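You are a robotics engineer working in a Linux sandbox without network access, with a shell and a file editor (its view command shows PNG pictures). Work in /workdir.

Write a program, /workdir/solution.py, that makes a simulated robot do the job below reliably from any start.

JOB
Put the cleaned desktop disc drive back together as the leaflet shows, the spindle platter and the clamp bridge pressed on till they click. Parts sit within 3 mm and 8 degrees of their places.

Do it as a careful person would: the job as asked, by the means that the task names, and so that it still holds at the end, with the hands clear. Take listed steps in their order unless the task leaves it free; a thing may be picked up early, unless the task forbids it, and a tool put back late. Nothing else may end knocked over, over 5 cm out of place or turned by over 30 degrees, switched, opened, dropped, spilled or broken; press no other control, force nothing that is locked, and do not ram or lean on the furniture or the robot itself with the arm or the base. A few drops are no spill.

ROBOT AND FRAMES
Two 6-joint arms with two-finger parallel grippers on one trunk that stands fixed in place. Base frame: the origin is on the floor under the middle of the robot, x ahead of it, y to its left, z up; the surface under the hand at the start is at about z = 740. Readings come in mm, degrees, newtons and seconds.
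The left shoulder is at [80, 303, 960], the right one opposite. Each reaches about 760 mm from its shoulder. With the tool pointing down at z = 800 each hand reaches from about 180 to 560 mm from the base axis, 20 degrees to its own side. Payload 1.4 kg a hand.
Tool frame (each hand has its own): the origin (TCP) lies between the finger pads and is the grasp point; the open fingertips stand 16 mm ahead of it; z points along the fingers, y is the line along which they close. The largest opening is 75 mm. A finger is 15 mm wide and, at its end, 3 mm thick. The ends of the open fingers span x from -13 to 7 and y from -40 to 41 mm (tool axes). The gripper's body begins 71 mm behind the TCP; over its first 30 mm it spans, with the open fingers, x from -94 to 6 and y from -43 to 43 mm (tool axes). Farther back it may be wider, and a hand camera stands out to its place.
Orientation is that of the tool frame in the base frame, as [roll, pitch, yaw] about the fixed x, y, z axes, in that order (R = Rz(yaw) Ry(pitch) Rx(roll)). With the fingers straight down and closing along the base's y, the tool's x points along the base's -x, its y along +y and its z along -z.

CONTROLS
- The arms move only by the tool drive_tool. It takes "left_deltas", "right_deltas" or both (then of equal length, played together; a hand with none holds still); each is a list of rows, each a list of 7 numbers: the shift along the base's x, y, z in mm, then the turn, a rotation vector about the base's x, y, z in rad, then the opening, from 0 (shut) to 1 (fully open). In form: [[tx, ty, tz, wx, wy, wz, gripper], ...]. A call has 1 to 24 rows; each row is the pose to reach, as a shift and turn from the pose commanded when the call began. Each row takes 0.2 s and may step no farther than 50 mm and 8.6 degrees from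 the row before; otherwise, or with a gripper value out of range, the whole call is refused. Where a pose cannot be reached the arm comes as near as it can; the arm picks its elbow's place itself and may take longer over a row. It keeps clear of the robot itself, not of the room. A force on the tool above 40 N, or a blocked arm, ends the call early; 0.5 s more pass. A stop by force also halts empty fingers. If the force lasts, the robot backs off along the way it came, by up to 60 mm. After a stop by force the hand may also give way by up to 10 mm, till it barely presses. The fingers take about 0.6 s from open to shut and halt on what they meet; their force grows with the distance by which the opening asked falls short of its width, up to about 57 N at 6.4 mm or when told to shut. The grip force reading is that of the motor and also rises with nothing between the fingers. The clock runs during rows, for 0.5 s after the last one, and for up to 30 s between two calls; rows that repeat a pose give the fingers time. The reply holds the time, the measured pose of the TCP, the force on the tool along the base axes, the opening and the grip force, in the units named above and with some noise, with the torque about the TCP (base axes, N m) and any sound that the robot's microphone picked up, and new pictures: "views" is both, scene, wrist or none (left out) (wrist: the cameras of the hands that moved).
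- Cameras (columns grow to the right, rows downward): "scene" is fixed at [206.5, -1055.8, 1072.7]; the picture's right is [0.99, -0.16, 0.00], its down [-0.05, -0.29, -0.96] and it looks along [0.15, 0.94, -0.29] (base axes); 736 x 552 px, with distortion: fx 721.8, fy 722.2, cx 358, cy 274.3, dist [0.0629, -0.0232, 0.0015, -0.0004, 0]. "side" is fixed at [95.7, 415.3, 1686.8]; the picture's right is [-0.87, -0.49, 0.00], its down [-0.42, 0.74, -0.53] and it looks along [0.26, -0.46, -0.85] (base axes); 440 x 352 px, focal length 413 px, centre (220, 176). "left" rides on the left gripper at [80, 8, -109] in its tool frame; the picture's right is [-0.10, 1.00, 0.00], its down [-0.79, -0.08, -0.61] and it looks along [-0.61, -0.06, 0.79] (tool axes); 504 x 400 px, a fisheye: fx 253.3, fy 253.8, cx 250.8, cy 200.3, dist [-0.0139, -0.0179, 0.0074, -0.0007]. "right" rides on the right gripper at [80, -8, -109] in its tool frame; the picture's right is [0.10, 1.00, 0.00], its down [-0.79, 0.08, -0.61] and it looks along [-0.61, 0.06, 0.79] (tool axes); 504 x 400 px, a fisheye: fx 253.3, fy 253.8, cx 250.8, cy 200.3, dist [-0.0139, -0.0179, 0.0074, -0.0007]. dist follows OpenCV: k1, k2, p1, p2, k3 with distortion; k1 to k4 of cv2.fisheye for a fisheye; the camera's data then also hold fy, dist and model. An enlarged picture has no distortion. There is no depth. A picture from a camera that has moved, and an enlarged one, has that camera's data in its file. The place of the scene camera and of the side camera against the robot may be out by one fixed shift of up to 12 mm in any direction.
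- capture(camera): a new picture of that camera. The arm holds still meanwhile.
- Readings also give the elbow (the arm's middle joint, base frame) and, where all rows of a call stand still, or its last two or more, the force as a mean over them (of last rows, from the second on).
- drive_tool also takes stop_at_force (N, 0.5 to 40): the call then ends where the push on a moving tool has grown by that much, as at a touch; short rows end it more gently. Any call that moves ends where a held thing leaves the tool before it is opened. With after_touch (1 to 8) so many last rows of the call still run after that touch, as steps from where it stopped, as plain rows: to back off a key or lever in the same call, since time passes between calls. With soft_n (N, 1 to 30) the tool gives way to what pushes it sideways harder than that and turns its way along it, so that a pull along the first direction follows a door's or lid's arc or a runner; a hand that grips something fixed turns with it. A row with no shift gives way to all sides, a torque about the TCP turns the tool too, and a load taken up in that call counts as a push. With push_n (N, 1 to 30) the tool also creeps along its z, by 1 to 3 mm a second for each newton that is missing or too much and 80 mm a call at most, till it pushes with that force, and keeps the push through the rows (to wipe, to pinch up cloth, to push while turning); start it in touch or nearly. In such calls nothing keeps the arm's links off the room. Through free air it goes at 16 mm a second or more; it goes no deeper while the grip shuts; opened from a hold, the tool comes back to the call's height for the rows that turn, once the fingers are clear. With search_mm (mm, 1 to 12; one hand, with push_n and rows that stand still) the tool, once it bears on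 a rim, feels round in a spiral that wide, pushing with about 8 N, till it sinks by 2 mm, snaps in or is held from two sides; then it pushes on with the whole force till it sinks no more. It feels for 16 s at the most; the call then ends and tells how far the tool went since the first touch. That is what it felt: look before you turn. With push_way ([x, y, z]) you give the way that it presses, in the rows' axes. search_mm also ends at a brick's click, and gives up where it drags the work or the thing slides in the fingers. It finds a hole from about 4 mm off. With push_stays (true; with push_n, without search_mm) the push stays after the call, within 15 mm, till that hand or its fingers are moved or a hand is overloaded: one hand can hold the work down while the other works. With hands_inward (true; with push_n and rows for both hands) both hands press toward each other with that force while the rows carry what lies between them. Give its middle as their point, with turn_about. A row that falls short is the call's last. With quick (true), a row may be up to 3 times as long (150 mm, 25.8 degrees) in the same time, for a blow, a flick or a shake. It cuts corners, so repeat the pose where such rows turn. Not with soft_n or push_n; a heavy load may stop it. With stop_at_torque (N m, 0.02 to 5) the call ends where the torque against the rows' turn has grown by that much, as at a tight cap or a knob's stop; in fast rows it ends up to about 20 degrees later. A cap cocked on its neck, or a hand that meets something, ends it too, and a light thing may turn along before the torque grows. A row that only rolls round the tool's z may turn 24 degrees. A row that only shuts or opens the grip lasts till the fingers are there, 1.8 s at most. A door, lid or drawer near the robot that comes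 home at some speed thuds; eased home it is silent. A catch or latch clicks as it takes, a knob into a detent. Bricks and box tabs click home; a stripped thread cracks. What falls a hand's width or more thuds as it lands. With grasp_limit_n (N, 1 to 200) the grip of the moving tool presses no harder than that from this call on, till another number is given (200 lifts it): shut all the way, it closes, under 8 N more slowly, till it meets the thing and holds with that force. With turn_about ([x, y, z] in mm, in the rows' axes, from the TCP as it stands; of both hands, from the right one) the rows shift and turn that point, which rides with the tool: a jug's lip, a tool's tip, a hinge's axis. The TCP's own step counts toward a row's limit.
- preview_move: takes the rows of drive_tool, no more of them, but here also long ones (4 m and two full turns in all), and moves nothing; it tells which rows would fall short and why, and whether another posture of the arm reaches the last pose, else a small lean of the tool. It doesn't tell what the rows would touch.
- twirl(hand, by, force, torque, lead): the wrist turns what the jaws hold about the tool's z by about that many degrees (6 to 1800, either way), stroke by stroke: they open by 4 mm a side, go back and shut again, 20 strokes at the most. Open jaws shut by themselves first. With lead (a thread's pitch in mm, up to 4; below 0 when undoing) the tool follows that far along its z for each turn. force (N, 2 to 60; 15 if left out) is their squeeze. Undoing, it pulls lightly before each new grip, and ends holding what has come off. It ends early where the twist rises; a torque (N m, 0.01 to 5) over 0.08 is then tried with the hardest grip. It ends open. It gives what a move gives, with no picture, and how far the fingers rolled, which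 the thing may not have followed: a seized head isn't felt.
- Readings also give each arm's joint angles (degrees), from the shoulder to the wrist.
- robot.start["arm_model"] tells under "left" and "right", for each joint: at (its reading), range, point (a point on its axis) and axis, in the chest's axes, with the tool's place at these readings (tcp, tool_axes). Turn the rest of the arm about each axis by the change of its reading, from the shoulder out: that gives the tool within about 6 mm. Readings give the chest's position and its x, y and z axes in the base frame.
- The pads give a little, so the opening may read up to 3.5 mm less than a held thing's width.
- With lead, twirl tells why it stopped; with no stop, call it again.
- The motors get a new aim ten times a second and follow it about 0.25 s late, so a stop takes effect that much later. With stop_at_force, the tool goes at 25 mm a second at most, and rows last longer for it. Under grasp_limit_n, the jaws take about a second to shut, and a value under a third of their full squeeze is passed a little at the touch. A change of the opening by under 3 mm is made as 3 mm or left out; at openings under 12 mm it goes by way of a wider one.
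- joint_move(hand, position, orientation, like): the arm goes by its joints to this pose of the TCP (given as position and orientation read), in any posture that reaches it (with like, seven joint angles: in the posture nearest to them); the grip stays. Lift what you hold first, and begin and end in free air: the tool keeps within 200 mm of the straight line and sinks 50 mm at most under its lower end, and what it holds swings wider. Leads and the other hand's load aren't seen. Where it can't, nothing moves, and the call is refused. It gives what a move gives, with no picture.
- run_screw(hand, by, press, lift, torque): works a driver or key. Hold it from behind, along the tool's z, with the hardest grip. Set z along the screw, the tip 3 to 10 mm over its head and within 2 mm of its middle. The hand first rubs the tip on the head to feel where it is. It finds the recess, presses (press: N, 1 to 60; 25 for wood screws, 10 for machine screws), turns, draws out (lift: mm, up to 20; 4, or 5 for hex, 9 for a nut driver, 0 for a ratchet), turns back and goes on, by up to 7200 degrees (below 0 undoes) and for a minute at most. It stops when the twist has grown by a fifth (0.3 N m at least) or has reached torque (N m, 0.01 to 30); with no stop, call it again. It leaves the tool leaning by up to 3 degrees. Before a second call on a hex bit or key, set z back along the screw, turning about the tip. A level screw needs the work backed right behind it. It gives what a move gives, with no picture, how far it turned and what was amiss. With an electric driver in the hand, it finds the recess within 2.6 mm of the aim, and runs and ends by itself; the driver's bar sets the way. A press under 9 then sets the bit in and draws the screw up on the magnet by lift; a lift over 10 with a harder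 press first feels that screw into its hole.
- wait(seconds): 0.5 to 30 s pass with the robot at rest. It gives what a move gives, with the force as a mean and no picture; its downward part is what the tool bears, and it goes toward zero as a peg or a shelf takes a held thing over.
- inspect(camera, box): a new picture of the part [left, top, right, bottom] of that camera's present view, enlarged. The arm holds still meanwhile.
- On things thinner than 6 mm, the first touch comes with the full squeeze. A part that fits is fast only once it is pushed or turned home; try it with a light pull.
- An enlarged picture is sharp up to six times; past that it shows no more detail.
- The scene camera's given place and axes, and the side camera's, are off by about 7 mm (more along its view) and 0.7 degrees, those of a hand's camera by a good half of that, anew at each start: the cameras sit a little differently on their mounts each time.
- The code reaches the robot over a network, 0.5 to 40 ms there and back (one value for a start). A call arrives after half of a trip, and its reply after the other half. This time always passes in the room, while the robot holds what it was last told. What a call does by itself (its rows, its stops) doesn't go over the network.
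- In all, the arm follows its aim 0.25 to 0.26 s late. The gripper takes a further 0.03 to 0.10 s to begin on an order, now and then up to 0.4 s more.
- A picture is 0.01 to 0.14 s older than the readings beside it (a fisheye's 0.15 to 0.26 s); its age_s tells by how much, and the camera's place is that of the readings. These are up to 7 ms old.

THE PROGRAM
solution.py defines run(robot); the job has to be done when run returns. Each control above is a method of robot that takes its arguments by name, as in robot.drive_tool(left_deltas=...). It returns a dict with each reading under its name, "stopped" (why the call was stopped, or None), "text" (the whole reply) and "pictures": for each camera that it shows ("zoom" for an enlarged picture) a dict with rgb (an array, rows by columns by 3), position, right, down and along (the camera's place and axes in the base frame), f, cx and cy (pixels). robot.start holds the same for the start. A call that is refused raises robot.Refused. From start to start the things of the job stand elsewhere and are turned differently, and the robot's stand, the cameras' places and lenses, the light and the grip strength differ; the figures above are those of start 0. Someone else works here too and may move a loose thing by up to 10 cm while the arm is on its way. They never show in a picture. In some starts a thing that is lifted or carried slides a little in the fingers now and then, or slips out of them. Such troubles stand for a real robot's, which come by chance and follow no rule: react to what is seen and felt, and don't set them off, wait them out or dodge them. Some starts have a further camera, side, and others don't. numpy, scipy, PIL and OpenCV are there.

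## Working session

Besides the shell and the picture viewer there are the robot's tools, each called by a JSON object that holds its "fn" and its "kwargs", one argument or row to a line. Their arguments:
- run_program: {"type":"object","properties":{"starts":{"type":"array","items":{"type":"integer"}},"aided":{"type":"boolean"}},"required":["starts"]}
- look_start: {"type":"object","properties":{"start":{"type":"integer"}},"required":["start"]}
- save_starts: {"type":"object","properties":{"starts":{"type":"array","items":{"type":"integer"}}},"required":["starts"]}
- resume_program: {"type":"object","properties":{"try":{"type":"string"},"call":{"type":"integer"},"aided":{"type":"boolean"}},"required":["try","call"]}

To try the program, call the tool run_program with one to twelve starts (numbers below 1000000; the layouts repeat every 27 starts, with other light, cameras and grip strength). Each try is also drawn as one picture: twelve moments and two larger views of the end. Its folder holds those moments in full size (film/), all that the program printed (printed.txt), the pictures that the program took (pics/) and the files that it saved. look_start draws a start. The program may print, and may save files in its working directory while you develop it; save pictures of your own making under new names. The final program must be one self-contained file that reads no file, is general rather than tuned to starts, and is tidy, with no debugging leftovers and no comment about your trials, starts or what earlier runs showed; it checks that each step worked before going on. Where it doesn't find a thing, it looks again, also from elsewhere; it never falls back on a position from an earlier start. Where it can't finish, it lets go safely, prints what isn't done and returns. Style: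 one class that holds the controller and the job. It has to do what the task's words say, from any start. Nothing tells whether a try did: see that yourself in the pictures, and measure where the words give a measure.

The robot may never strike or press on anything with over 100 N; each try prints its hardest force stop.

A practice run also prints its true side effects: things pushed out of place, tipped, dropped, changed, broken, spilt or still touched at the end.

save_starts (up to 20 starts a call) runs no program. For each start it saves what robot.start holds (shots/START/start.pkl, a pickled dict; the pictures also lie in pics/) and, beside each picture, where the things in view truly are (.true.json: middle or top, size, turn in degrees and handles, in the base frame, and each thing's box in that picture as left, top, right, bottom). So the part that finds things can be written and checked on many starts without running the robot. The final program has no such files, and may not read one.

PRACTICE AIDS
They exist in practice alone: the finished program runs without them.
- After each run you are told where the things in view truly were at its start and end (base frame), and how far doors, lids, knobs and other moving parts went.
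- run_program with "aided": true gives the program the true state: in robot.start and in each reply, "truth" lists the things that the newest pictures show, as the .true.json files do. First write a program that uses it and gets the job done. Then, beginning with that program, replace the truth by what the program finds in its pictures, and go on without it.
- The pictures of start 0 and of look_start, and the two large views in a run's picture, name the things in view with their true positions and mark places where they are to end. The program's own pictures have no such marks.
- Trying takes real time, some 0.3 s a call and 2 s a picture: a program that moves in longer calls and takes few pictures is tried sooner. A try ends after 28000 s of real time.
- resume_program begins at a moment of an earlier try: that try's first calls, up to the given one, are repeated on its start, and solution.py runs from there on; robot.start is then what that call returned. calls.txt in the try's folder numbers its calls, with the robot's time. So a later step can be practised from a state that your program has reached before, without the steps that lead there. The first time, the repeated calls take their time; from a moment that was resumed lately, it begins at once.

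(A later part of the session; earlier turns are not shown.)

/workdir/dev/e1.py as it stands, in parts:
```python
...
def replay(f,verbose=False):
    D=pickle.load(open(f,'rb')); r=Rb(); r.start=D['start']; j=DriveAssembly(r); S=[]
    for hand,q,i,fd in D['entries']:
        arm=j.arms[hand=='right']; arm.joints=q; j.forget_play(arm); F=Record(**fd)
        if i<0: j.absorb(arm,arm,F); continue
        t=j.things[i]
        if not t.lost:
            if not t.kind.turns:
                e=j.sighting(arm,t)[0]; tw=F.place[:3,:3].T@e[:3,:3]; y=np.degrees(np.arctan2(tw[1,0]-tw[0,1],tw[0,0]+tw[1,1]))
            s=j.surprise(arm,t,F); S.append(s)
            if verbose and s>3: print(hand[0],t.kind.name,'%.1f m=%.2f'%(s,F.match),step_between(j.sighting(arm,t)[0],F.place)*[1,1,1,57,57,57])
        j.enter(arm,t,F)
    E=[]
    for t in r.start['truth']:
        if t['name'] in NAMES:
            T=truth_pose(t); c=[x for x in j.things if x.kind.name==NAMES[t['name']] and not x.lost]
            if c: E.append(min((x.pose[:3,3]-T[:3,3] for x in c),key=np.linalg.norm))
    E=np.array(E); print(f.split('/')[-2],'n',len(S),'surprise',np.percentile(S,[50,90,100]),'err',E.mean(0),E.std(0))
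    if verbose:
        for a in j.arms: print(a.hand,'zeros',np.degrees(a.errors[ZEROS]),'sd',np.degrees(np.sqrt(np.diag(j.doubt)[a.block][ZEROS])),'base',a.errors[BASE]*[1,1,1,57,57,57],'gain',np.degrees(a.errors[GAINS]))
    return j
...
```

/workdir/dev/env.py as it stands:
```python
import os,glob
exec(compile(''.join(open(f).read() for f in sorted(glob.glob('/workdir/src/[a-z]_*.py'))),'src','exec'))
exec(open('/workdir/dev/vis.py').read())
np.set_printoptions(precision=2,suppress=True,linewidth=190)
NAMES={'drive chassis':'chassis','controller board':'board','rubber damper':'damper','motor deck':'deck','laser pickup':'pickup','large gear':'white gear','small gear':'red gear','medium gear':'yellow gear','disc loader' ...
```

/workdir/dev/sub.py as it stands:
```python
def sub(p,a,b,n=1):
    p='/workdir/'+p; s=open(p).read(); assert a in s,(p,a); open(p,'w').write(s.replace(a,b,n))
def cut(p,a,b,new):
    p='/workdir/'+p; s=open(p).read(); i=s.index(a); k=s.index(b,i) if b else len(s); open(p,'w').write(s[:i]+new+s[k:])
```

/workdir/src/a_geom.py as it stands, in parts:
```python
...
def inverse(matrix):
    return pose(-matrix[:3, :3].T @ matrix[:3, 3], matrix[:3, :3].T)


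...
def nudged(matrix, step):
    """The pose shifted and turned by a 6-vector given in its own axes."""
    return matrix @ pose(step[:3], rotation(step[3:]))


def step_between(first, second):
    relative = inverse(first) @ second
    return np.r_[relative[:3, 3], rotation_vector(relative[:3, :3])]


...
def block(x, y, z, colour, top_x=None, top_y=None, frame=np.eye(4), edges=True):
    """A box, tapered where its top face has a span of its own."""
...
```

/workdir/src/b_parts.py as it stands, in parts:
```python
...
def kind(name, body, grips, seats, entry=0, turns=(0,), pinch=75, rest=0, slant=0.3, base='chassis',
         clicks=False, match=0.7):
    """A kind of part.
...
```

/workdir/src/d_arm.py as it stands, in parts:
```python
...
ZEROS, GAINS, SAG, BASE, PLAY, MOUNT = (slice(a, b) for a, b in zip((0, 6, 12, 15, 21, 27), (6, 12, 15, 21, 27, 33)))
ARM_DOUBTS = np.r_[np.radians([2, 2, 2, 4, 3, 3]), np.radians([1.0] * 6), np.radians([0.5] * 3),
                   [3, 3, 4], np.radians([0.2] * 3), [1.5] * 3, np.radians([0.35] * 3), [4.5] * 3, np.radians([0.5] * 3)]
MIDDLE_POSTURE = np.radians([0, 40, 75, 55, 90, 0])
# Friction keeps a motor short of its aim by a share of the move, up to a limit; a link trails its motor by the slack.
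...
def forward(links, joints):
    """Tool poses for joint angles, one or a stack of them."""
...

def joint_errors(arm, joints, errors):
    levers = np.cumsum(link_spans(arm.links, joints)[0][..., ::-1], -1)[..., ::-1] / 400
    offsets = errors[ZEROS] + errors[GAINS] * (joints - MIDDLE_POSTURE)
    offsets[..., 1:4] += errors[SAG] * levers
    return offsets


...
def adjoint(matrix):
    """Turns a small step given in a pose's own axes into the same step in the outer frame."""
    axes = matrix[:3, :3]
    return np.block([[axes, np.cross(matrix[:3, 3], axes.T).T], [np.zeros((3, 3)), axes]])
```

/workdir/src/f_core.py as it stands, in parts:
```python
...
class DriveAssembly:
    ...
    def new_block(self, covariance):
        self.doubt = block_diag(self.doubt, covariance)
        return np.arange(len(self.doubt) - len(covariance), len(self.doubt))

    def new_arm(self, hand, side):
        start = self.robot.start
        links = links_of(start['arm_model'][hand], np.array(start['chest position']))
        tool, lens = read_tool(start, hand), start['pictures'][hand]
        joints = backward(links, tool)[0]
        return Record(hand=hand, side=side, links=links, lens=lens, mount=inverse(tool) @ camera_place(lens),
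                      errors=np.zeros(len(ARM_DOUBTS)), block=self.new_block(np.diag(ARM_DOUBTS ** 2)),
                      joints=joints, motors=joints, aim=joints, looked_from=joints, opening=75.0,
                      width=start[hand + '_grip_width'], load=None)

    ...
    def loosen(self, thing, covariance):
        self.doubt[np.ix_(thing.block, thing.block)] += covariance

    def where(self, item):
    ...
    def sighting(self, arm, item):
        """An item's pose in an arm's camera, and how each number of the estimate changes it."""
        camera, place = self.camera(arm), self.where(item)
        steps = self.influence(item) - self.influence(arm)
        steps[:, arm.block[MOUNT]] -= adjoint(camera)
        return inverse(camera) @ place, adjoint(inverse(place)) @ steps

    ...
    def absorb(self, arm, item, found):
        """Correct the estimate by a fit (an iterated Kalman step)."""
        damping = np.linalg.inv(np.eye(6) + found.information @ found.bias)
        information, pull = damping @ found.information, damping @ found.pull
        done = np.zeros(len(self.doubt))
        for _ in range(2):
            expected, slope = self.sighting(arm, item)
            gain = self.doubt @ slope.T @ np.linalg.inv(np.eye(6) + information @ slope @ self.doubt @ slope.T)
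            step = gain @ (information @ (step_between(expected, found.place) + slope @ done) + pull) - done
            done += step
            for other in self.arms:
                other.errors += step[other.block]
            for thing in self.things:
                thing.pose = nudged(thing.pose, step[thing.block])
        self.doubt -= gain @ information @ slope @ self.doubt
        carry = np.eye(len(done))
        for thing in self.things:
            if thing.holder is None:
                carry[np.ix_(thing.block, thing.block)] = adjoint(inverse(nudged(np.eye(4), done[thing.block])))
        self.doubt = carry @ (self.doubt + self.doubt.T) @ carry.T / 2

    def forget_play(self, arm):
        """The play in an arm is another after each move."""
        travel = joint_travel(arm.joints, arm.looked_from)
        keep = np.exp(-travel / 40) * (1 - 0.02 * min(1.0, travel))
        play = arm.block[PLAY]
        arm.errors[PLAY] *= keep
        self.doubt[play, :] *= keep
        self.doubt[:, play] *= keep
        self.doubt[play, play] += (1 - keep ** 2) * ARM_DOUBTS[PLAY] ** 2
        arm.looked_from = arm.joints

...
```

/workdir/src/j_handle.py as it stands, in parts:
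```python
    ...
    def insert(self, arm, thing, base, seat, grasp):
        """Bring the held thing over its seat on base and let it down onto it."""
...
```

```bash
cd /workdir; export OMP_NUM_THREADS=1 OPENBLAS_NUM_THREADS=1; python3 - <<'E'
import sys; sys.path.insert(0,'dev')
from sub import *
cut('src/d_arm.py',"ARM_DOUBTS = ","MIDDLE_POSTURE","""ARM_DOUBTS = np.r_[np.radians([0.8, 1.0, 1.0, 3.5, 2.5, 4.5]), np.radians([0.9] * 6), np.radians([0.5] * 3),
                   [5, 4, 4], np.radians([0.2] * 3), [1.5] * 3, np.radians([0.35] * 3), [4.5] * 3, np.radians([0.5] * 3)]
""")
sub('src/d_arm.py',"def joint_errors(",'''def first_doubt(links, joints):
    """The covariance of an arm's errors: they turn the tool by degrees, yet hardly shift it where it starts."""
    mix = np.diag(ARM_DOUBTS)
    swings = forward(links, joints + np.diag(ARM_DOUBTS[ZEROS]) / 100) - forward(links, joints)
    mix[BASE][:3, ZEROS] = -100 * swings[:, :3, 3].T
    return mix @ mix.T


def joint_errors(''')
sub('src/f_core.py',"self.new_block(np.diag(ARM_DOUBTS ** 2))","self.new_block(first_doubt(links, joints))")
E
timeout 300 python3 dev/e1.py | head -50; timeout 200 python3 dev/e1.py 3 12 | head -50
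```

```text
022_start12 n 22 surprise [ 3.03  7.65 10.4 ] err [-42.94   2.38  -0.06] [20.48 10.22  0.65]
022_start14 n 46 surprise [0.78 1.24 2.28] err [-0.05 -5.53 -0.06] [0.68 1.   0.41]
022_start15 n 51 surprise [0.93 2.04 4.43] err [-4.2  -4.42 -0.27] [1.98 0.81 1.11]
022_start16 n 48 surprise [1.06 1.6  6.05] err [0.41 4.28 0.23] [5.26 2.22 0.56]
022_start17 n 49 surprise [0.71 1.34 2.75] err [-6.28 -0.11 -0.05] [0.62 0.53 0.1 ]
022_start18 n 42 surprise [0.86 1.64 8.56] err [-2.02 -2.8  -0.06] [0.56 0.51 0.31]
022_start19 n 44 surprise [0.99 1.63 2.58] err [ 4.09 -5.76 -0.02] [3.68 2.13 0.1 ]
022_start20 n 41 surprise [ 0.99  1.89 10.04] err [-0.86 -6.56 -0.33] [1.16 0.62 0.94]
022_start21 n 49 surprise [1.01 2.39 6.1 ] err [-7.05 -1.83  0.09] [3.86 1.72 0.26]
022_start3 n 52 surprise [1.34 2.91 5.91] err [27.64 10.94 -0.29] [12.89  5.43  0.92]
l board 3.5 m=0.95 [24.73 -8.7  18.71 -0.43 -2.51 -0.21]
l damper 4.7 m=0.97 [-0.57 -3.5  -1.61  0.16  0.22 24.2 ]
r chassis 5.9 m=0.93 [  1.41 -11.83  12.76   2.72   2.56  -4.71]
r chassis 5.0 m=0.93 [21.13  4.13 -7.25  0.81 -2.44 -0.64]
r red gear 3.1 m=0.87 [-0.33  1.58 -2.07 -0.68  0.44  9.14]
022_start3 n 52 surprise [1.34 2.91 5.91] err [27.64 10.94 -0.29] [12.89  5.43  0.92]
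left zeros [-2.24 -0.03 -0.08  1.19  0.45 -6.61] sd [0.42 0.73 0.94 1.13 0.3  0.39] base [ 13.25 -12.46  -1.88   0.02  -0.08   0.13] gain [-0.41  0.17 -0.32 -0.35  0.11 -0.33]
right zeros [-2.43 -0.24  0.32  4.61 -0.48  1.14] sd [0.44 0.72 0.94 1.19 0.29 0.39] base [53.92 -4.73 -4.72  0.09 -0.09  0.13] gain [ 0.01 -0.47 -1.17 -0.63 -0.44 -0.05]
l bridge 6.6 m=0.80 [  8.04 -29.69   7.2    1.94   2.36   0.61]
l deck 3.8 m=0.96 [  7.73 -12.87  -5.41  -0.46  -0.25   0.78]
l bridge 6.1 m=0.83 [ 2.21  8.41 -7.3  -5.62  1.51  5.07]
r chassis 5.1 m=0.95 [-19.12  25.73  -1.22  -0.8    1.93   5.05]
r damper 3.1 m=0.97 [  1.65  -2.96   0.9   -0.     0.3  -11.05]
r damper 5.5 m=0.97 [ 14.85 -10.74  -4.6    2.46   1.47  -0.62]
r chassis 10.4 m=0.91 [ 1.21 48.94 -2.16 -0.45 -0.21 -0.9 ]
r loader 7.8 m=0.90 [-51.19   2.17   0.11  -0.07  -0.3   -1.11]
r board 9.4 m=0.84 [-23.94  23.4   -5.37  -0.93  -0.47   3.56]
r yellow gear 6.3 m=0.76 [  2.7  -14.35   3.22   1.86   0.42  -1.28]
r clamp 4.3 m=0.97 [ 4.32  6.57 -5.25  0.48  1.72 -1.69]
022_start12 n 22 surprise [ 3.03  7.65 10.4 ] err [-42.94   2.38  -0.06] [20.48 10.22  0.65]
left zeros [ 3.27 -0.19 -0.23 -1.08 -1.25  5.17] sd [0.55 0.78 0.95 1.22 0.36 0.51] base [ 1.88 33.61 -1.39  0.14 -0.08 -0.21] gain [ 0.62  0.13 -0.24  0.54 -1.03 -0.54]
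right zeros [-0.6   1.39  2.3  -3.31 -2.32 -5.58] sd [0.5  0.8  0.92 1.17 0.35 0.47] base [-30.79  13.28  19.82   0.28   0.03   0.17] gain [ 0.37  0.45  1.83  1.82 -1.8   1.81]
```

```bash
cd /workdir; export OMP_NUM_THREADS=1 OPENBLAS_NUM_THREADS=1; sed -e "s/^        j.enter(arm,t,F)/        j.enter(arm,t,F); print(hand[0],t.kind.name[:6],np.degrees(arm.errors[ZEROS]),np.degrees(np.sqrt(np.diag(j.doubt)[arm.block][ZEROS]))[[0,5]],arm.errors[BASE][:3],j.chassis.pose[:3,3])/" dev/e1.py > /tmp/e1.py; timeout 200 python3 /tmp/e1.py 3 | head -42 | awk 'NR%2==0 || NR>28'
```

```text
l loader [0.   0.03 0.06 0.68 0.54 0.03] [0.8  4.48] [ 3.45 -0.04 -0.01] [470.85  89.58 740.  ]
l board [-0.    0.02  0.05  0.63  0.41  0.03] [0.8  4.45] [3.07 0.21 0.05] [470.65  88.78 740.  ]
l pickup [0.   0.01 0.06 0.73 0.53 0.02] [0.8  4.37] [3.61 0.1  0.19] [471.25  89.58 740.01]
l clamp [ 0.   -0.    0.06  0.79  0.55  0.  ] [0.8  4.36] [3.9  0.16 0.28] [471.3   89.91 740.01]
l damper [ 0.    0.    0.06  0.77  0.54 -0.06] [0.8  4.36] [3.81 0.09 0.23] [471.17  89.68 740.01]
l damper [ 0.06 -0.21  0.11  1.13  0.54 -0.14] [0.76 1.74] [ 4.49  2.19 -1.02] [469.77  92.83 740.01]
l bridge [-0.19 -0.31  0.1   1.25  0.75 -1.02] [0.73 1.6 ] [ 6.61  0.37 -1.47] [473.03  93.09 740.01]
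l board [-1.73 -0.47  0.05  1.69  1.19 -5.46] [0.58 0.94] [16.53 -7.71 -3.53] [488.32  93.87 740.02]
l yellow [-1.81 -0.52  0.02  1.79  1.15 -5.78] [0.57 0.86] [17.11 -7.83 -4.  ] [489.    94.07 740.02]
l damper 4.7 m=0.97 [-0.57 -3.5  -1.61  0.16  0.22 24.2 ]
l damper [-2.37 -0.36 -0.11  1.83  0.61 -6.34] [0.55 0.81] [16.64 -8.7  -4.29] [487.25  93.55 739.96]
l chassi [-2.53 -0.3  -0.14  1.71  0.64 -6.41] [0.52 0.55] [16.45 -8.6  -4.03] [487.8   93.09 739.95]
l bridge [-2.63 -0.21 -0.09  1.65  0.65 -6.42] [0.5  0.54] [16.61 -8.8  -3.08] [488.07  93.03 739.96]
l damper [-2.64 -0.26 -0.1   1.7   0.69 -6.38] [0.5  0.51] [16.75 -8.73 -3.2 ] [488.43  93.15 739.95]
l chassi [-2.81 -0.27 -0.03  1.76  0.45 -6.62] [0.48 0.43] [18.02 -9.16 -2.9 ] [488.77  93.45 739.92]
l loader [-2.82 -0.28 -0.03  1.77  0.45 -6.63] [0.48 0.43] [18.09 -9.17 -2.96] [488.8   93.46 739.92]
l bridge [-2.84 -0.2   0.02  1.62  0.45 -6.59] [0.47 0.42] [17.56 -9.34 -2.15] [488.76  93.41 739.92]
l white  [-2.85 -0.19  0.02  1.6   0.44 -6.62] [0.47 0.42] [17.44 -9.29 -2.06] [488.82  93.36 739.93]
l clamp [-2.82 -0.26  0.04  1.56  0.41 -6.59] [0.47 0.41] [17.26 -9.27 -2.7 ] [488.63  93.38 739.92]
l red ge [-2.93 -0.08 -0.03  1.47  0.45 -6.41] [0.46 0.41] [ 15.16 -12.8   -1.75] [487.38  90.33 739.92]
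l red ge [-2.92 -0.08 -0.03  1.47  0.45 -6.4 ] [0.46 0.41] [ 15.04 -12.85  -1.81] [487.26  90.22 739.92]
l damper [-2.93 -0.04 -0.04  1.37  0.42 -6.45] [0.46 0.41] [ 14.21 -13.1   -1.82] [486.88  89.84 739.89]
r chassis 5.9 m=0.93 [  1.41 -11.83  12.76   2.72   2.56  -4.71]
r chassi [ 0.6  -0.    0.15  2.53 -1.7   3.77] [0.77 1.38] [25.26 14.94 -0.76] [484.08  88.59 739.94]
r loader [ 0.65 -0.03  0.17  2.74 -2.05  4.57] [0.77 1.26] [27.4  16.94 -0.47] [483.78  88.52 739.94]
r deck [ 0.76 -0.08  0.17  2.95 -1.8   5.51] [0.77 1.15] [32.03 17.72 -2.18] [483.39  88.88 739.94]
r pickup [ 0.77 -0.08  0.18  3.04 -1.73  5.56] [0.77 1.14] [32.68 17.54 -2.  ] [483.41  89.01 739.96]
r white  [ 0.83 -0.07  0.2   3.34 -1.61  5.63] [0.77 1.14] [34.59 18.03 -1.95] [483.1   88.56 739.98]
```

```bash
cd /workdir; export OMP_NUM_THREADS=1 OPENBLAS_NUM_THREADS=1; python3 - <<'E'
import sys; sys.path.insert(0,'dev')
from sub import *
cut('src/f_core.py',"        for _ in range(2):\n            expected, slope","    def forget_play",'''        for last in (False, True):
            expected, slope = self.sighting(arm, item)
            gain = self.doubt @ slope.T @ np.linalg.inv(np.eye(6) + information @ slope @ self.doubt @ slope.T)
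            step = gain @ (information @ (step_between(expected, found.place) + slope @ done) + pull) - done
            if last:
                self.doubt -= gain @ information @ slope @ self.doubt
            carry = self.correct(step)
            done, self.doubt = carry @ (done + step), carry @ (self.doubt + self.doubt.T) @ carry.T / 2

    def correct(self, step):
        """Shift the estimate by a step; gives the matrix that carries errors over into the things' new axes."""
        carry = np.eye(len(step))
        for arm in self.arms:
            arm.errors += step[arm.block]
        for thing in self.things:
            change = nudged(np.eye(4), step[thing.block])
            thing.pose = thing.pose @ change
            carry[np.ix_(thing.block, thing.block)] = adjoint(inverse(change))
        return carry

''')
sub('src/f_core.py',"""        self.doubt[np.ix_(thing.block, thing.block)] += covariance
""","""        count = 6 if thing.kind.turns else 5
        self.doubt[np.ix_(thing.block[:count], thing.block[:count])] += covariance[:count, :count]
""")
E
timeout 300 python3 dev/e1.py | head -50; timeout 200 python3 dev/e1.py 3 12 | head -50
```

```text
022_start12 n 22 surprise [ 4.42  8.12 12.04] err [-11.57  -9.53   0.06] [14.2   8.45  1.04]
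022_start14 n 46 surprise [1.14 2.15 3.68] err [ 0.23 -3.23 -0.08] [0.69 0.68 0.43]
022_start15 n 51 surprise [1.13 3.08 9.78] err [-1.4  -0.69 -0.28] [2.17 0.9  0.9 ]
022_start16 n 48 surprise [1.08 2.13 6.07] err [-1.46  1.04  0.24] [2.63 1.36 0.59]
022_start17 n 49 surprise [ 0.78  2.27 11.59] err [-0.61  1.88 -0.03] [1.61 0.89 0.11]
022_start18 n 42 surprise [ 1.03  7.68 11.18] err [-0.53  0.14  0.01] [1.13 0.74 0.31]
022_start19 n 44 surprise [ 0.98  2.84 11.27] err [ 0.86 -3.8  -0.02] [0.46 0.64 0.12]
022_start20 n 41 surprise [ 1.12  3.33 10.25] err [-0.86 -7.5  -0.28] [3.75 1.7  0.86]
022_start21 n 49 surprise [1.09 3.64 6.28] err [ 1.1  -2.88 -0.  ] [0.61 0.33 0.1 ]
022_start3 n 52 surprise [1.53 2.99 5.38] err [ 2.99  4.21 -0.24] [4.32 2.28 0.92]
l board 5.4 m=0.95 [ 35.96 -17.73  28.53  -1.04  -4.01  -0.65]
l damper 3.4 m=0.97 [ 1.22 -3.82 -3.32 -0.07  0.41 17.65]
l red gear 3.8 m=0.91 [ 1.4  -2.04 -1.19  0.74 -0.05 30.71]
r pickup 3.2 m=0.85 [ 4.59  0.98  1.62  1.23  0.84 -0.05]
r damper 5.3 m=0.97 [ -3.81  -1.17   3.46   0.07   0.11 -25.48]
022_start3 n 52 surprise [1.53 2.99 5.38] err [ 2.99  4.21 -0.24] [4.32 2.28 0.92]
left zeros [-0.77  0.45  0.14  0.76 -0.09 -7.06] sd [0.43 0.74 0.94 1.15 0.29 0.39] base [ 0.64 -5.14  2.76  0.11 -0.02  0.08] gain [-0.03  0.21 -0.12 -0.11  0.18 -0.01]
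right zeros [-0.74  0.16  0.18  3.83 -0.49  0.98] sd [0.46 0.71 0.94 1.2  0.29 0.39] base [21.39 -0.45 -0.02  0.1  -0.09  0.02] gain [ 0.17 -0.07 -0.45 -0.63 -0.19  0.12]
l damper 4.7 m=0.97 [ 0.32 -1.31 -0.8  -0.16 -0.16 32.9 ]
l bridge 7.8 m=0.80 [ 16.54 -48.19  13.72   0.08   1.46   0.97]
l deck 4.3 m=0.96 [ 15.96 -12.03  -3.97  -0.71  -0.25   0.75]
l damper 4.6 m=0.97 [ -2.     4.64   5.9   -0.41  -0.99 -22.27]
l damper 3.7 m=0.96 [-1.76  2.89  4.87 -1.06 -0.15 11.44]
l bridge 6.3 m=0.83 [-1.14  7.76 -8.   -6.    1.91  4.32]
r loader 3.2 m=0.91 [-3.03  4.    0.46 -0.61 -0.03 -0.08]
r damper 9.4 m=0.97 [ -3.14  -0.44   4.47   0.08  -0.18 -40.53]
r damper 7.1 m=0.97 [  0.45 -34.72   0.53   1.2   -0.12 -38.13]
r chassis 8.2 m=0.91 [-6.45 39.06 -2.25 -0.39 -0.36 -0.79]
r loader 4.5 m=0.90 [ 2.1   3.93 -4.35  0.41 -1.08  2.35]
r board 5.8 m=0.84 [-13.96   7.85  -7.97  -1.05  -0.26   1.49]
r yellow gear 12.0 m=0.76 [ 7.37 -3.39  3.56  0.77  0.78 57.08]
r clamp 5.2 m=0.97 [ 4.46  4.3  -4.29  0.34  0.87 -3.59]
022_start12 n 22 surprise [ 4.42  8.12 12.04] err [-11.57  -9.53   0.06] [14.2   8.45  1.04]
left zeros [ 3.03 -0.27  0.12 -1.45 -1.01  6.16] sd [0.56 0.8  0.95 1.23 0.36 0.51] base [16.93 22.67 -1.65  0.07 -0.13 -0.16] gain [ 0.13  0.32 -0.3  -0.22 -0.74 -0.22]
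right zeros [-1.43  0.18  0.85 -0.89 -2.25 -4.91] sd [0.54 0.8  0.95 1.21 0.35 0.49] base [-4.33 -3.21  7.54  0.14 -0.04  0.09] gain [ 0.79 -0.31  1.86  1.   -2.14  1.71]
```

```bash
cd /workdir && ls && wc -l src/*.py dev/*.py
```

```text
dev
pics
runs
shots
solution.py
src
src_old_1
src_old_2
start0
view
   210 src/a_geom.py
   172 src/b_parts.py
   195 src/c_fit.py
   173 src/d_arm.py
   102 src/e_space.py
    83 src/e_spot.py
   209 src/f_core.py
    77 src/g_move.py
   131 src/h_find.py
    35 src/i_plan.py
    85 src/j_handle.py
    15 dev/arm1.py
    39 dev/arm2.py
    46 dev/base.py
     4 dev/build.py
    39 dev/cal2.py
    19 dev/cal3.py
    23 dev/cal4.py
    21 dev/cal5.py
    40 dev/calib.py
    28 dev/camerr.py
    21 dev/close.py
    73 dev/debug.py
    30 dev/e1.py
    30 dev/e2.py
    33 dev/e3.py
     5 dev/env.py
    12 dev/fr.py
    11 dev/h1.py
    13 dev/h2.py
    43 dev/h3.py
    10 dev/id1.py
    13 dev/id2.py
    24 dev/id3.py
    16 dev/id4.py
    32 dev/kin.py
     9 dev/models0.py
    16 dev/montage.py
     6 dev/off.py
     8 dev/p1.py
    16 dev/plot.py
    65 dev/pmodels.py
    13 dev/r1.py
    28 dev/s1.py
     7 dev/s2.py
    14 dev/s3.py
     4 dev/sub.py
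    11 dev/t1.py
    14 dev/t2.py
     9 dev/t3.py
    10 dev/t4.py
    10 dev/t5.py
    41 dev/tri.py
     7 dev/truth.py
    32 dev/vis.py
    31 dev/x1.py
    16 dev/x2.py
    62 dev/x3.py
    30 dev/x4.py
    30 dev/x5.py
    26 dev/x6.py
     9 dev/x7.py
     6 dev/x8.py
  2642 total
```

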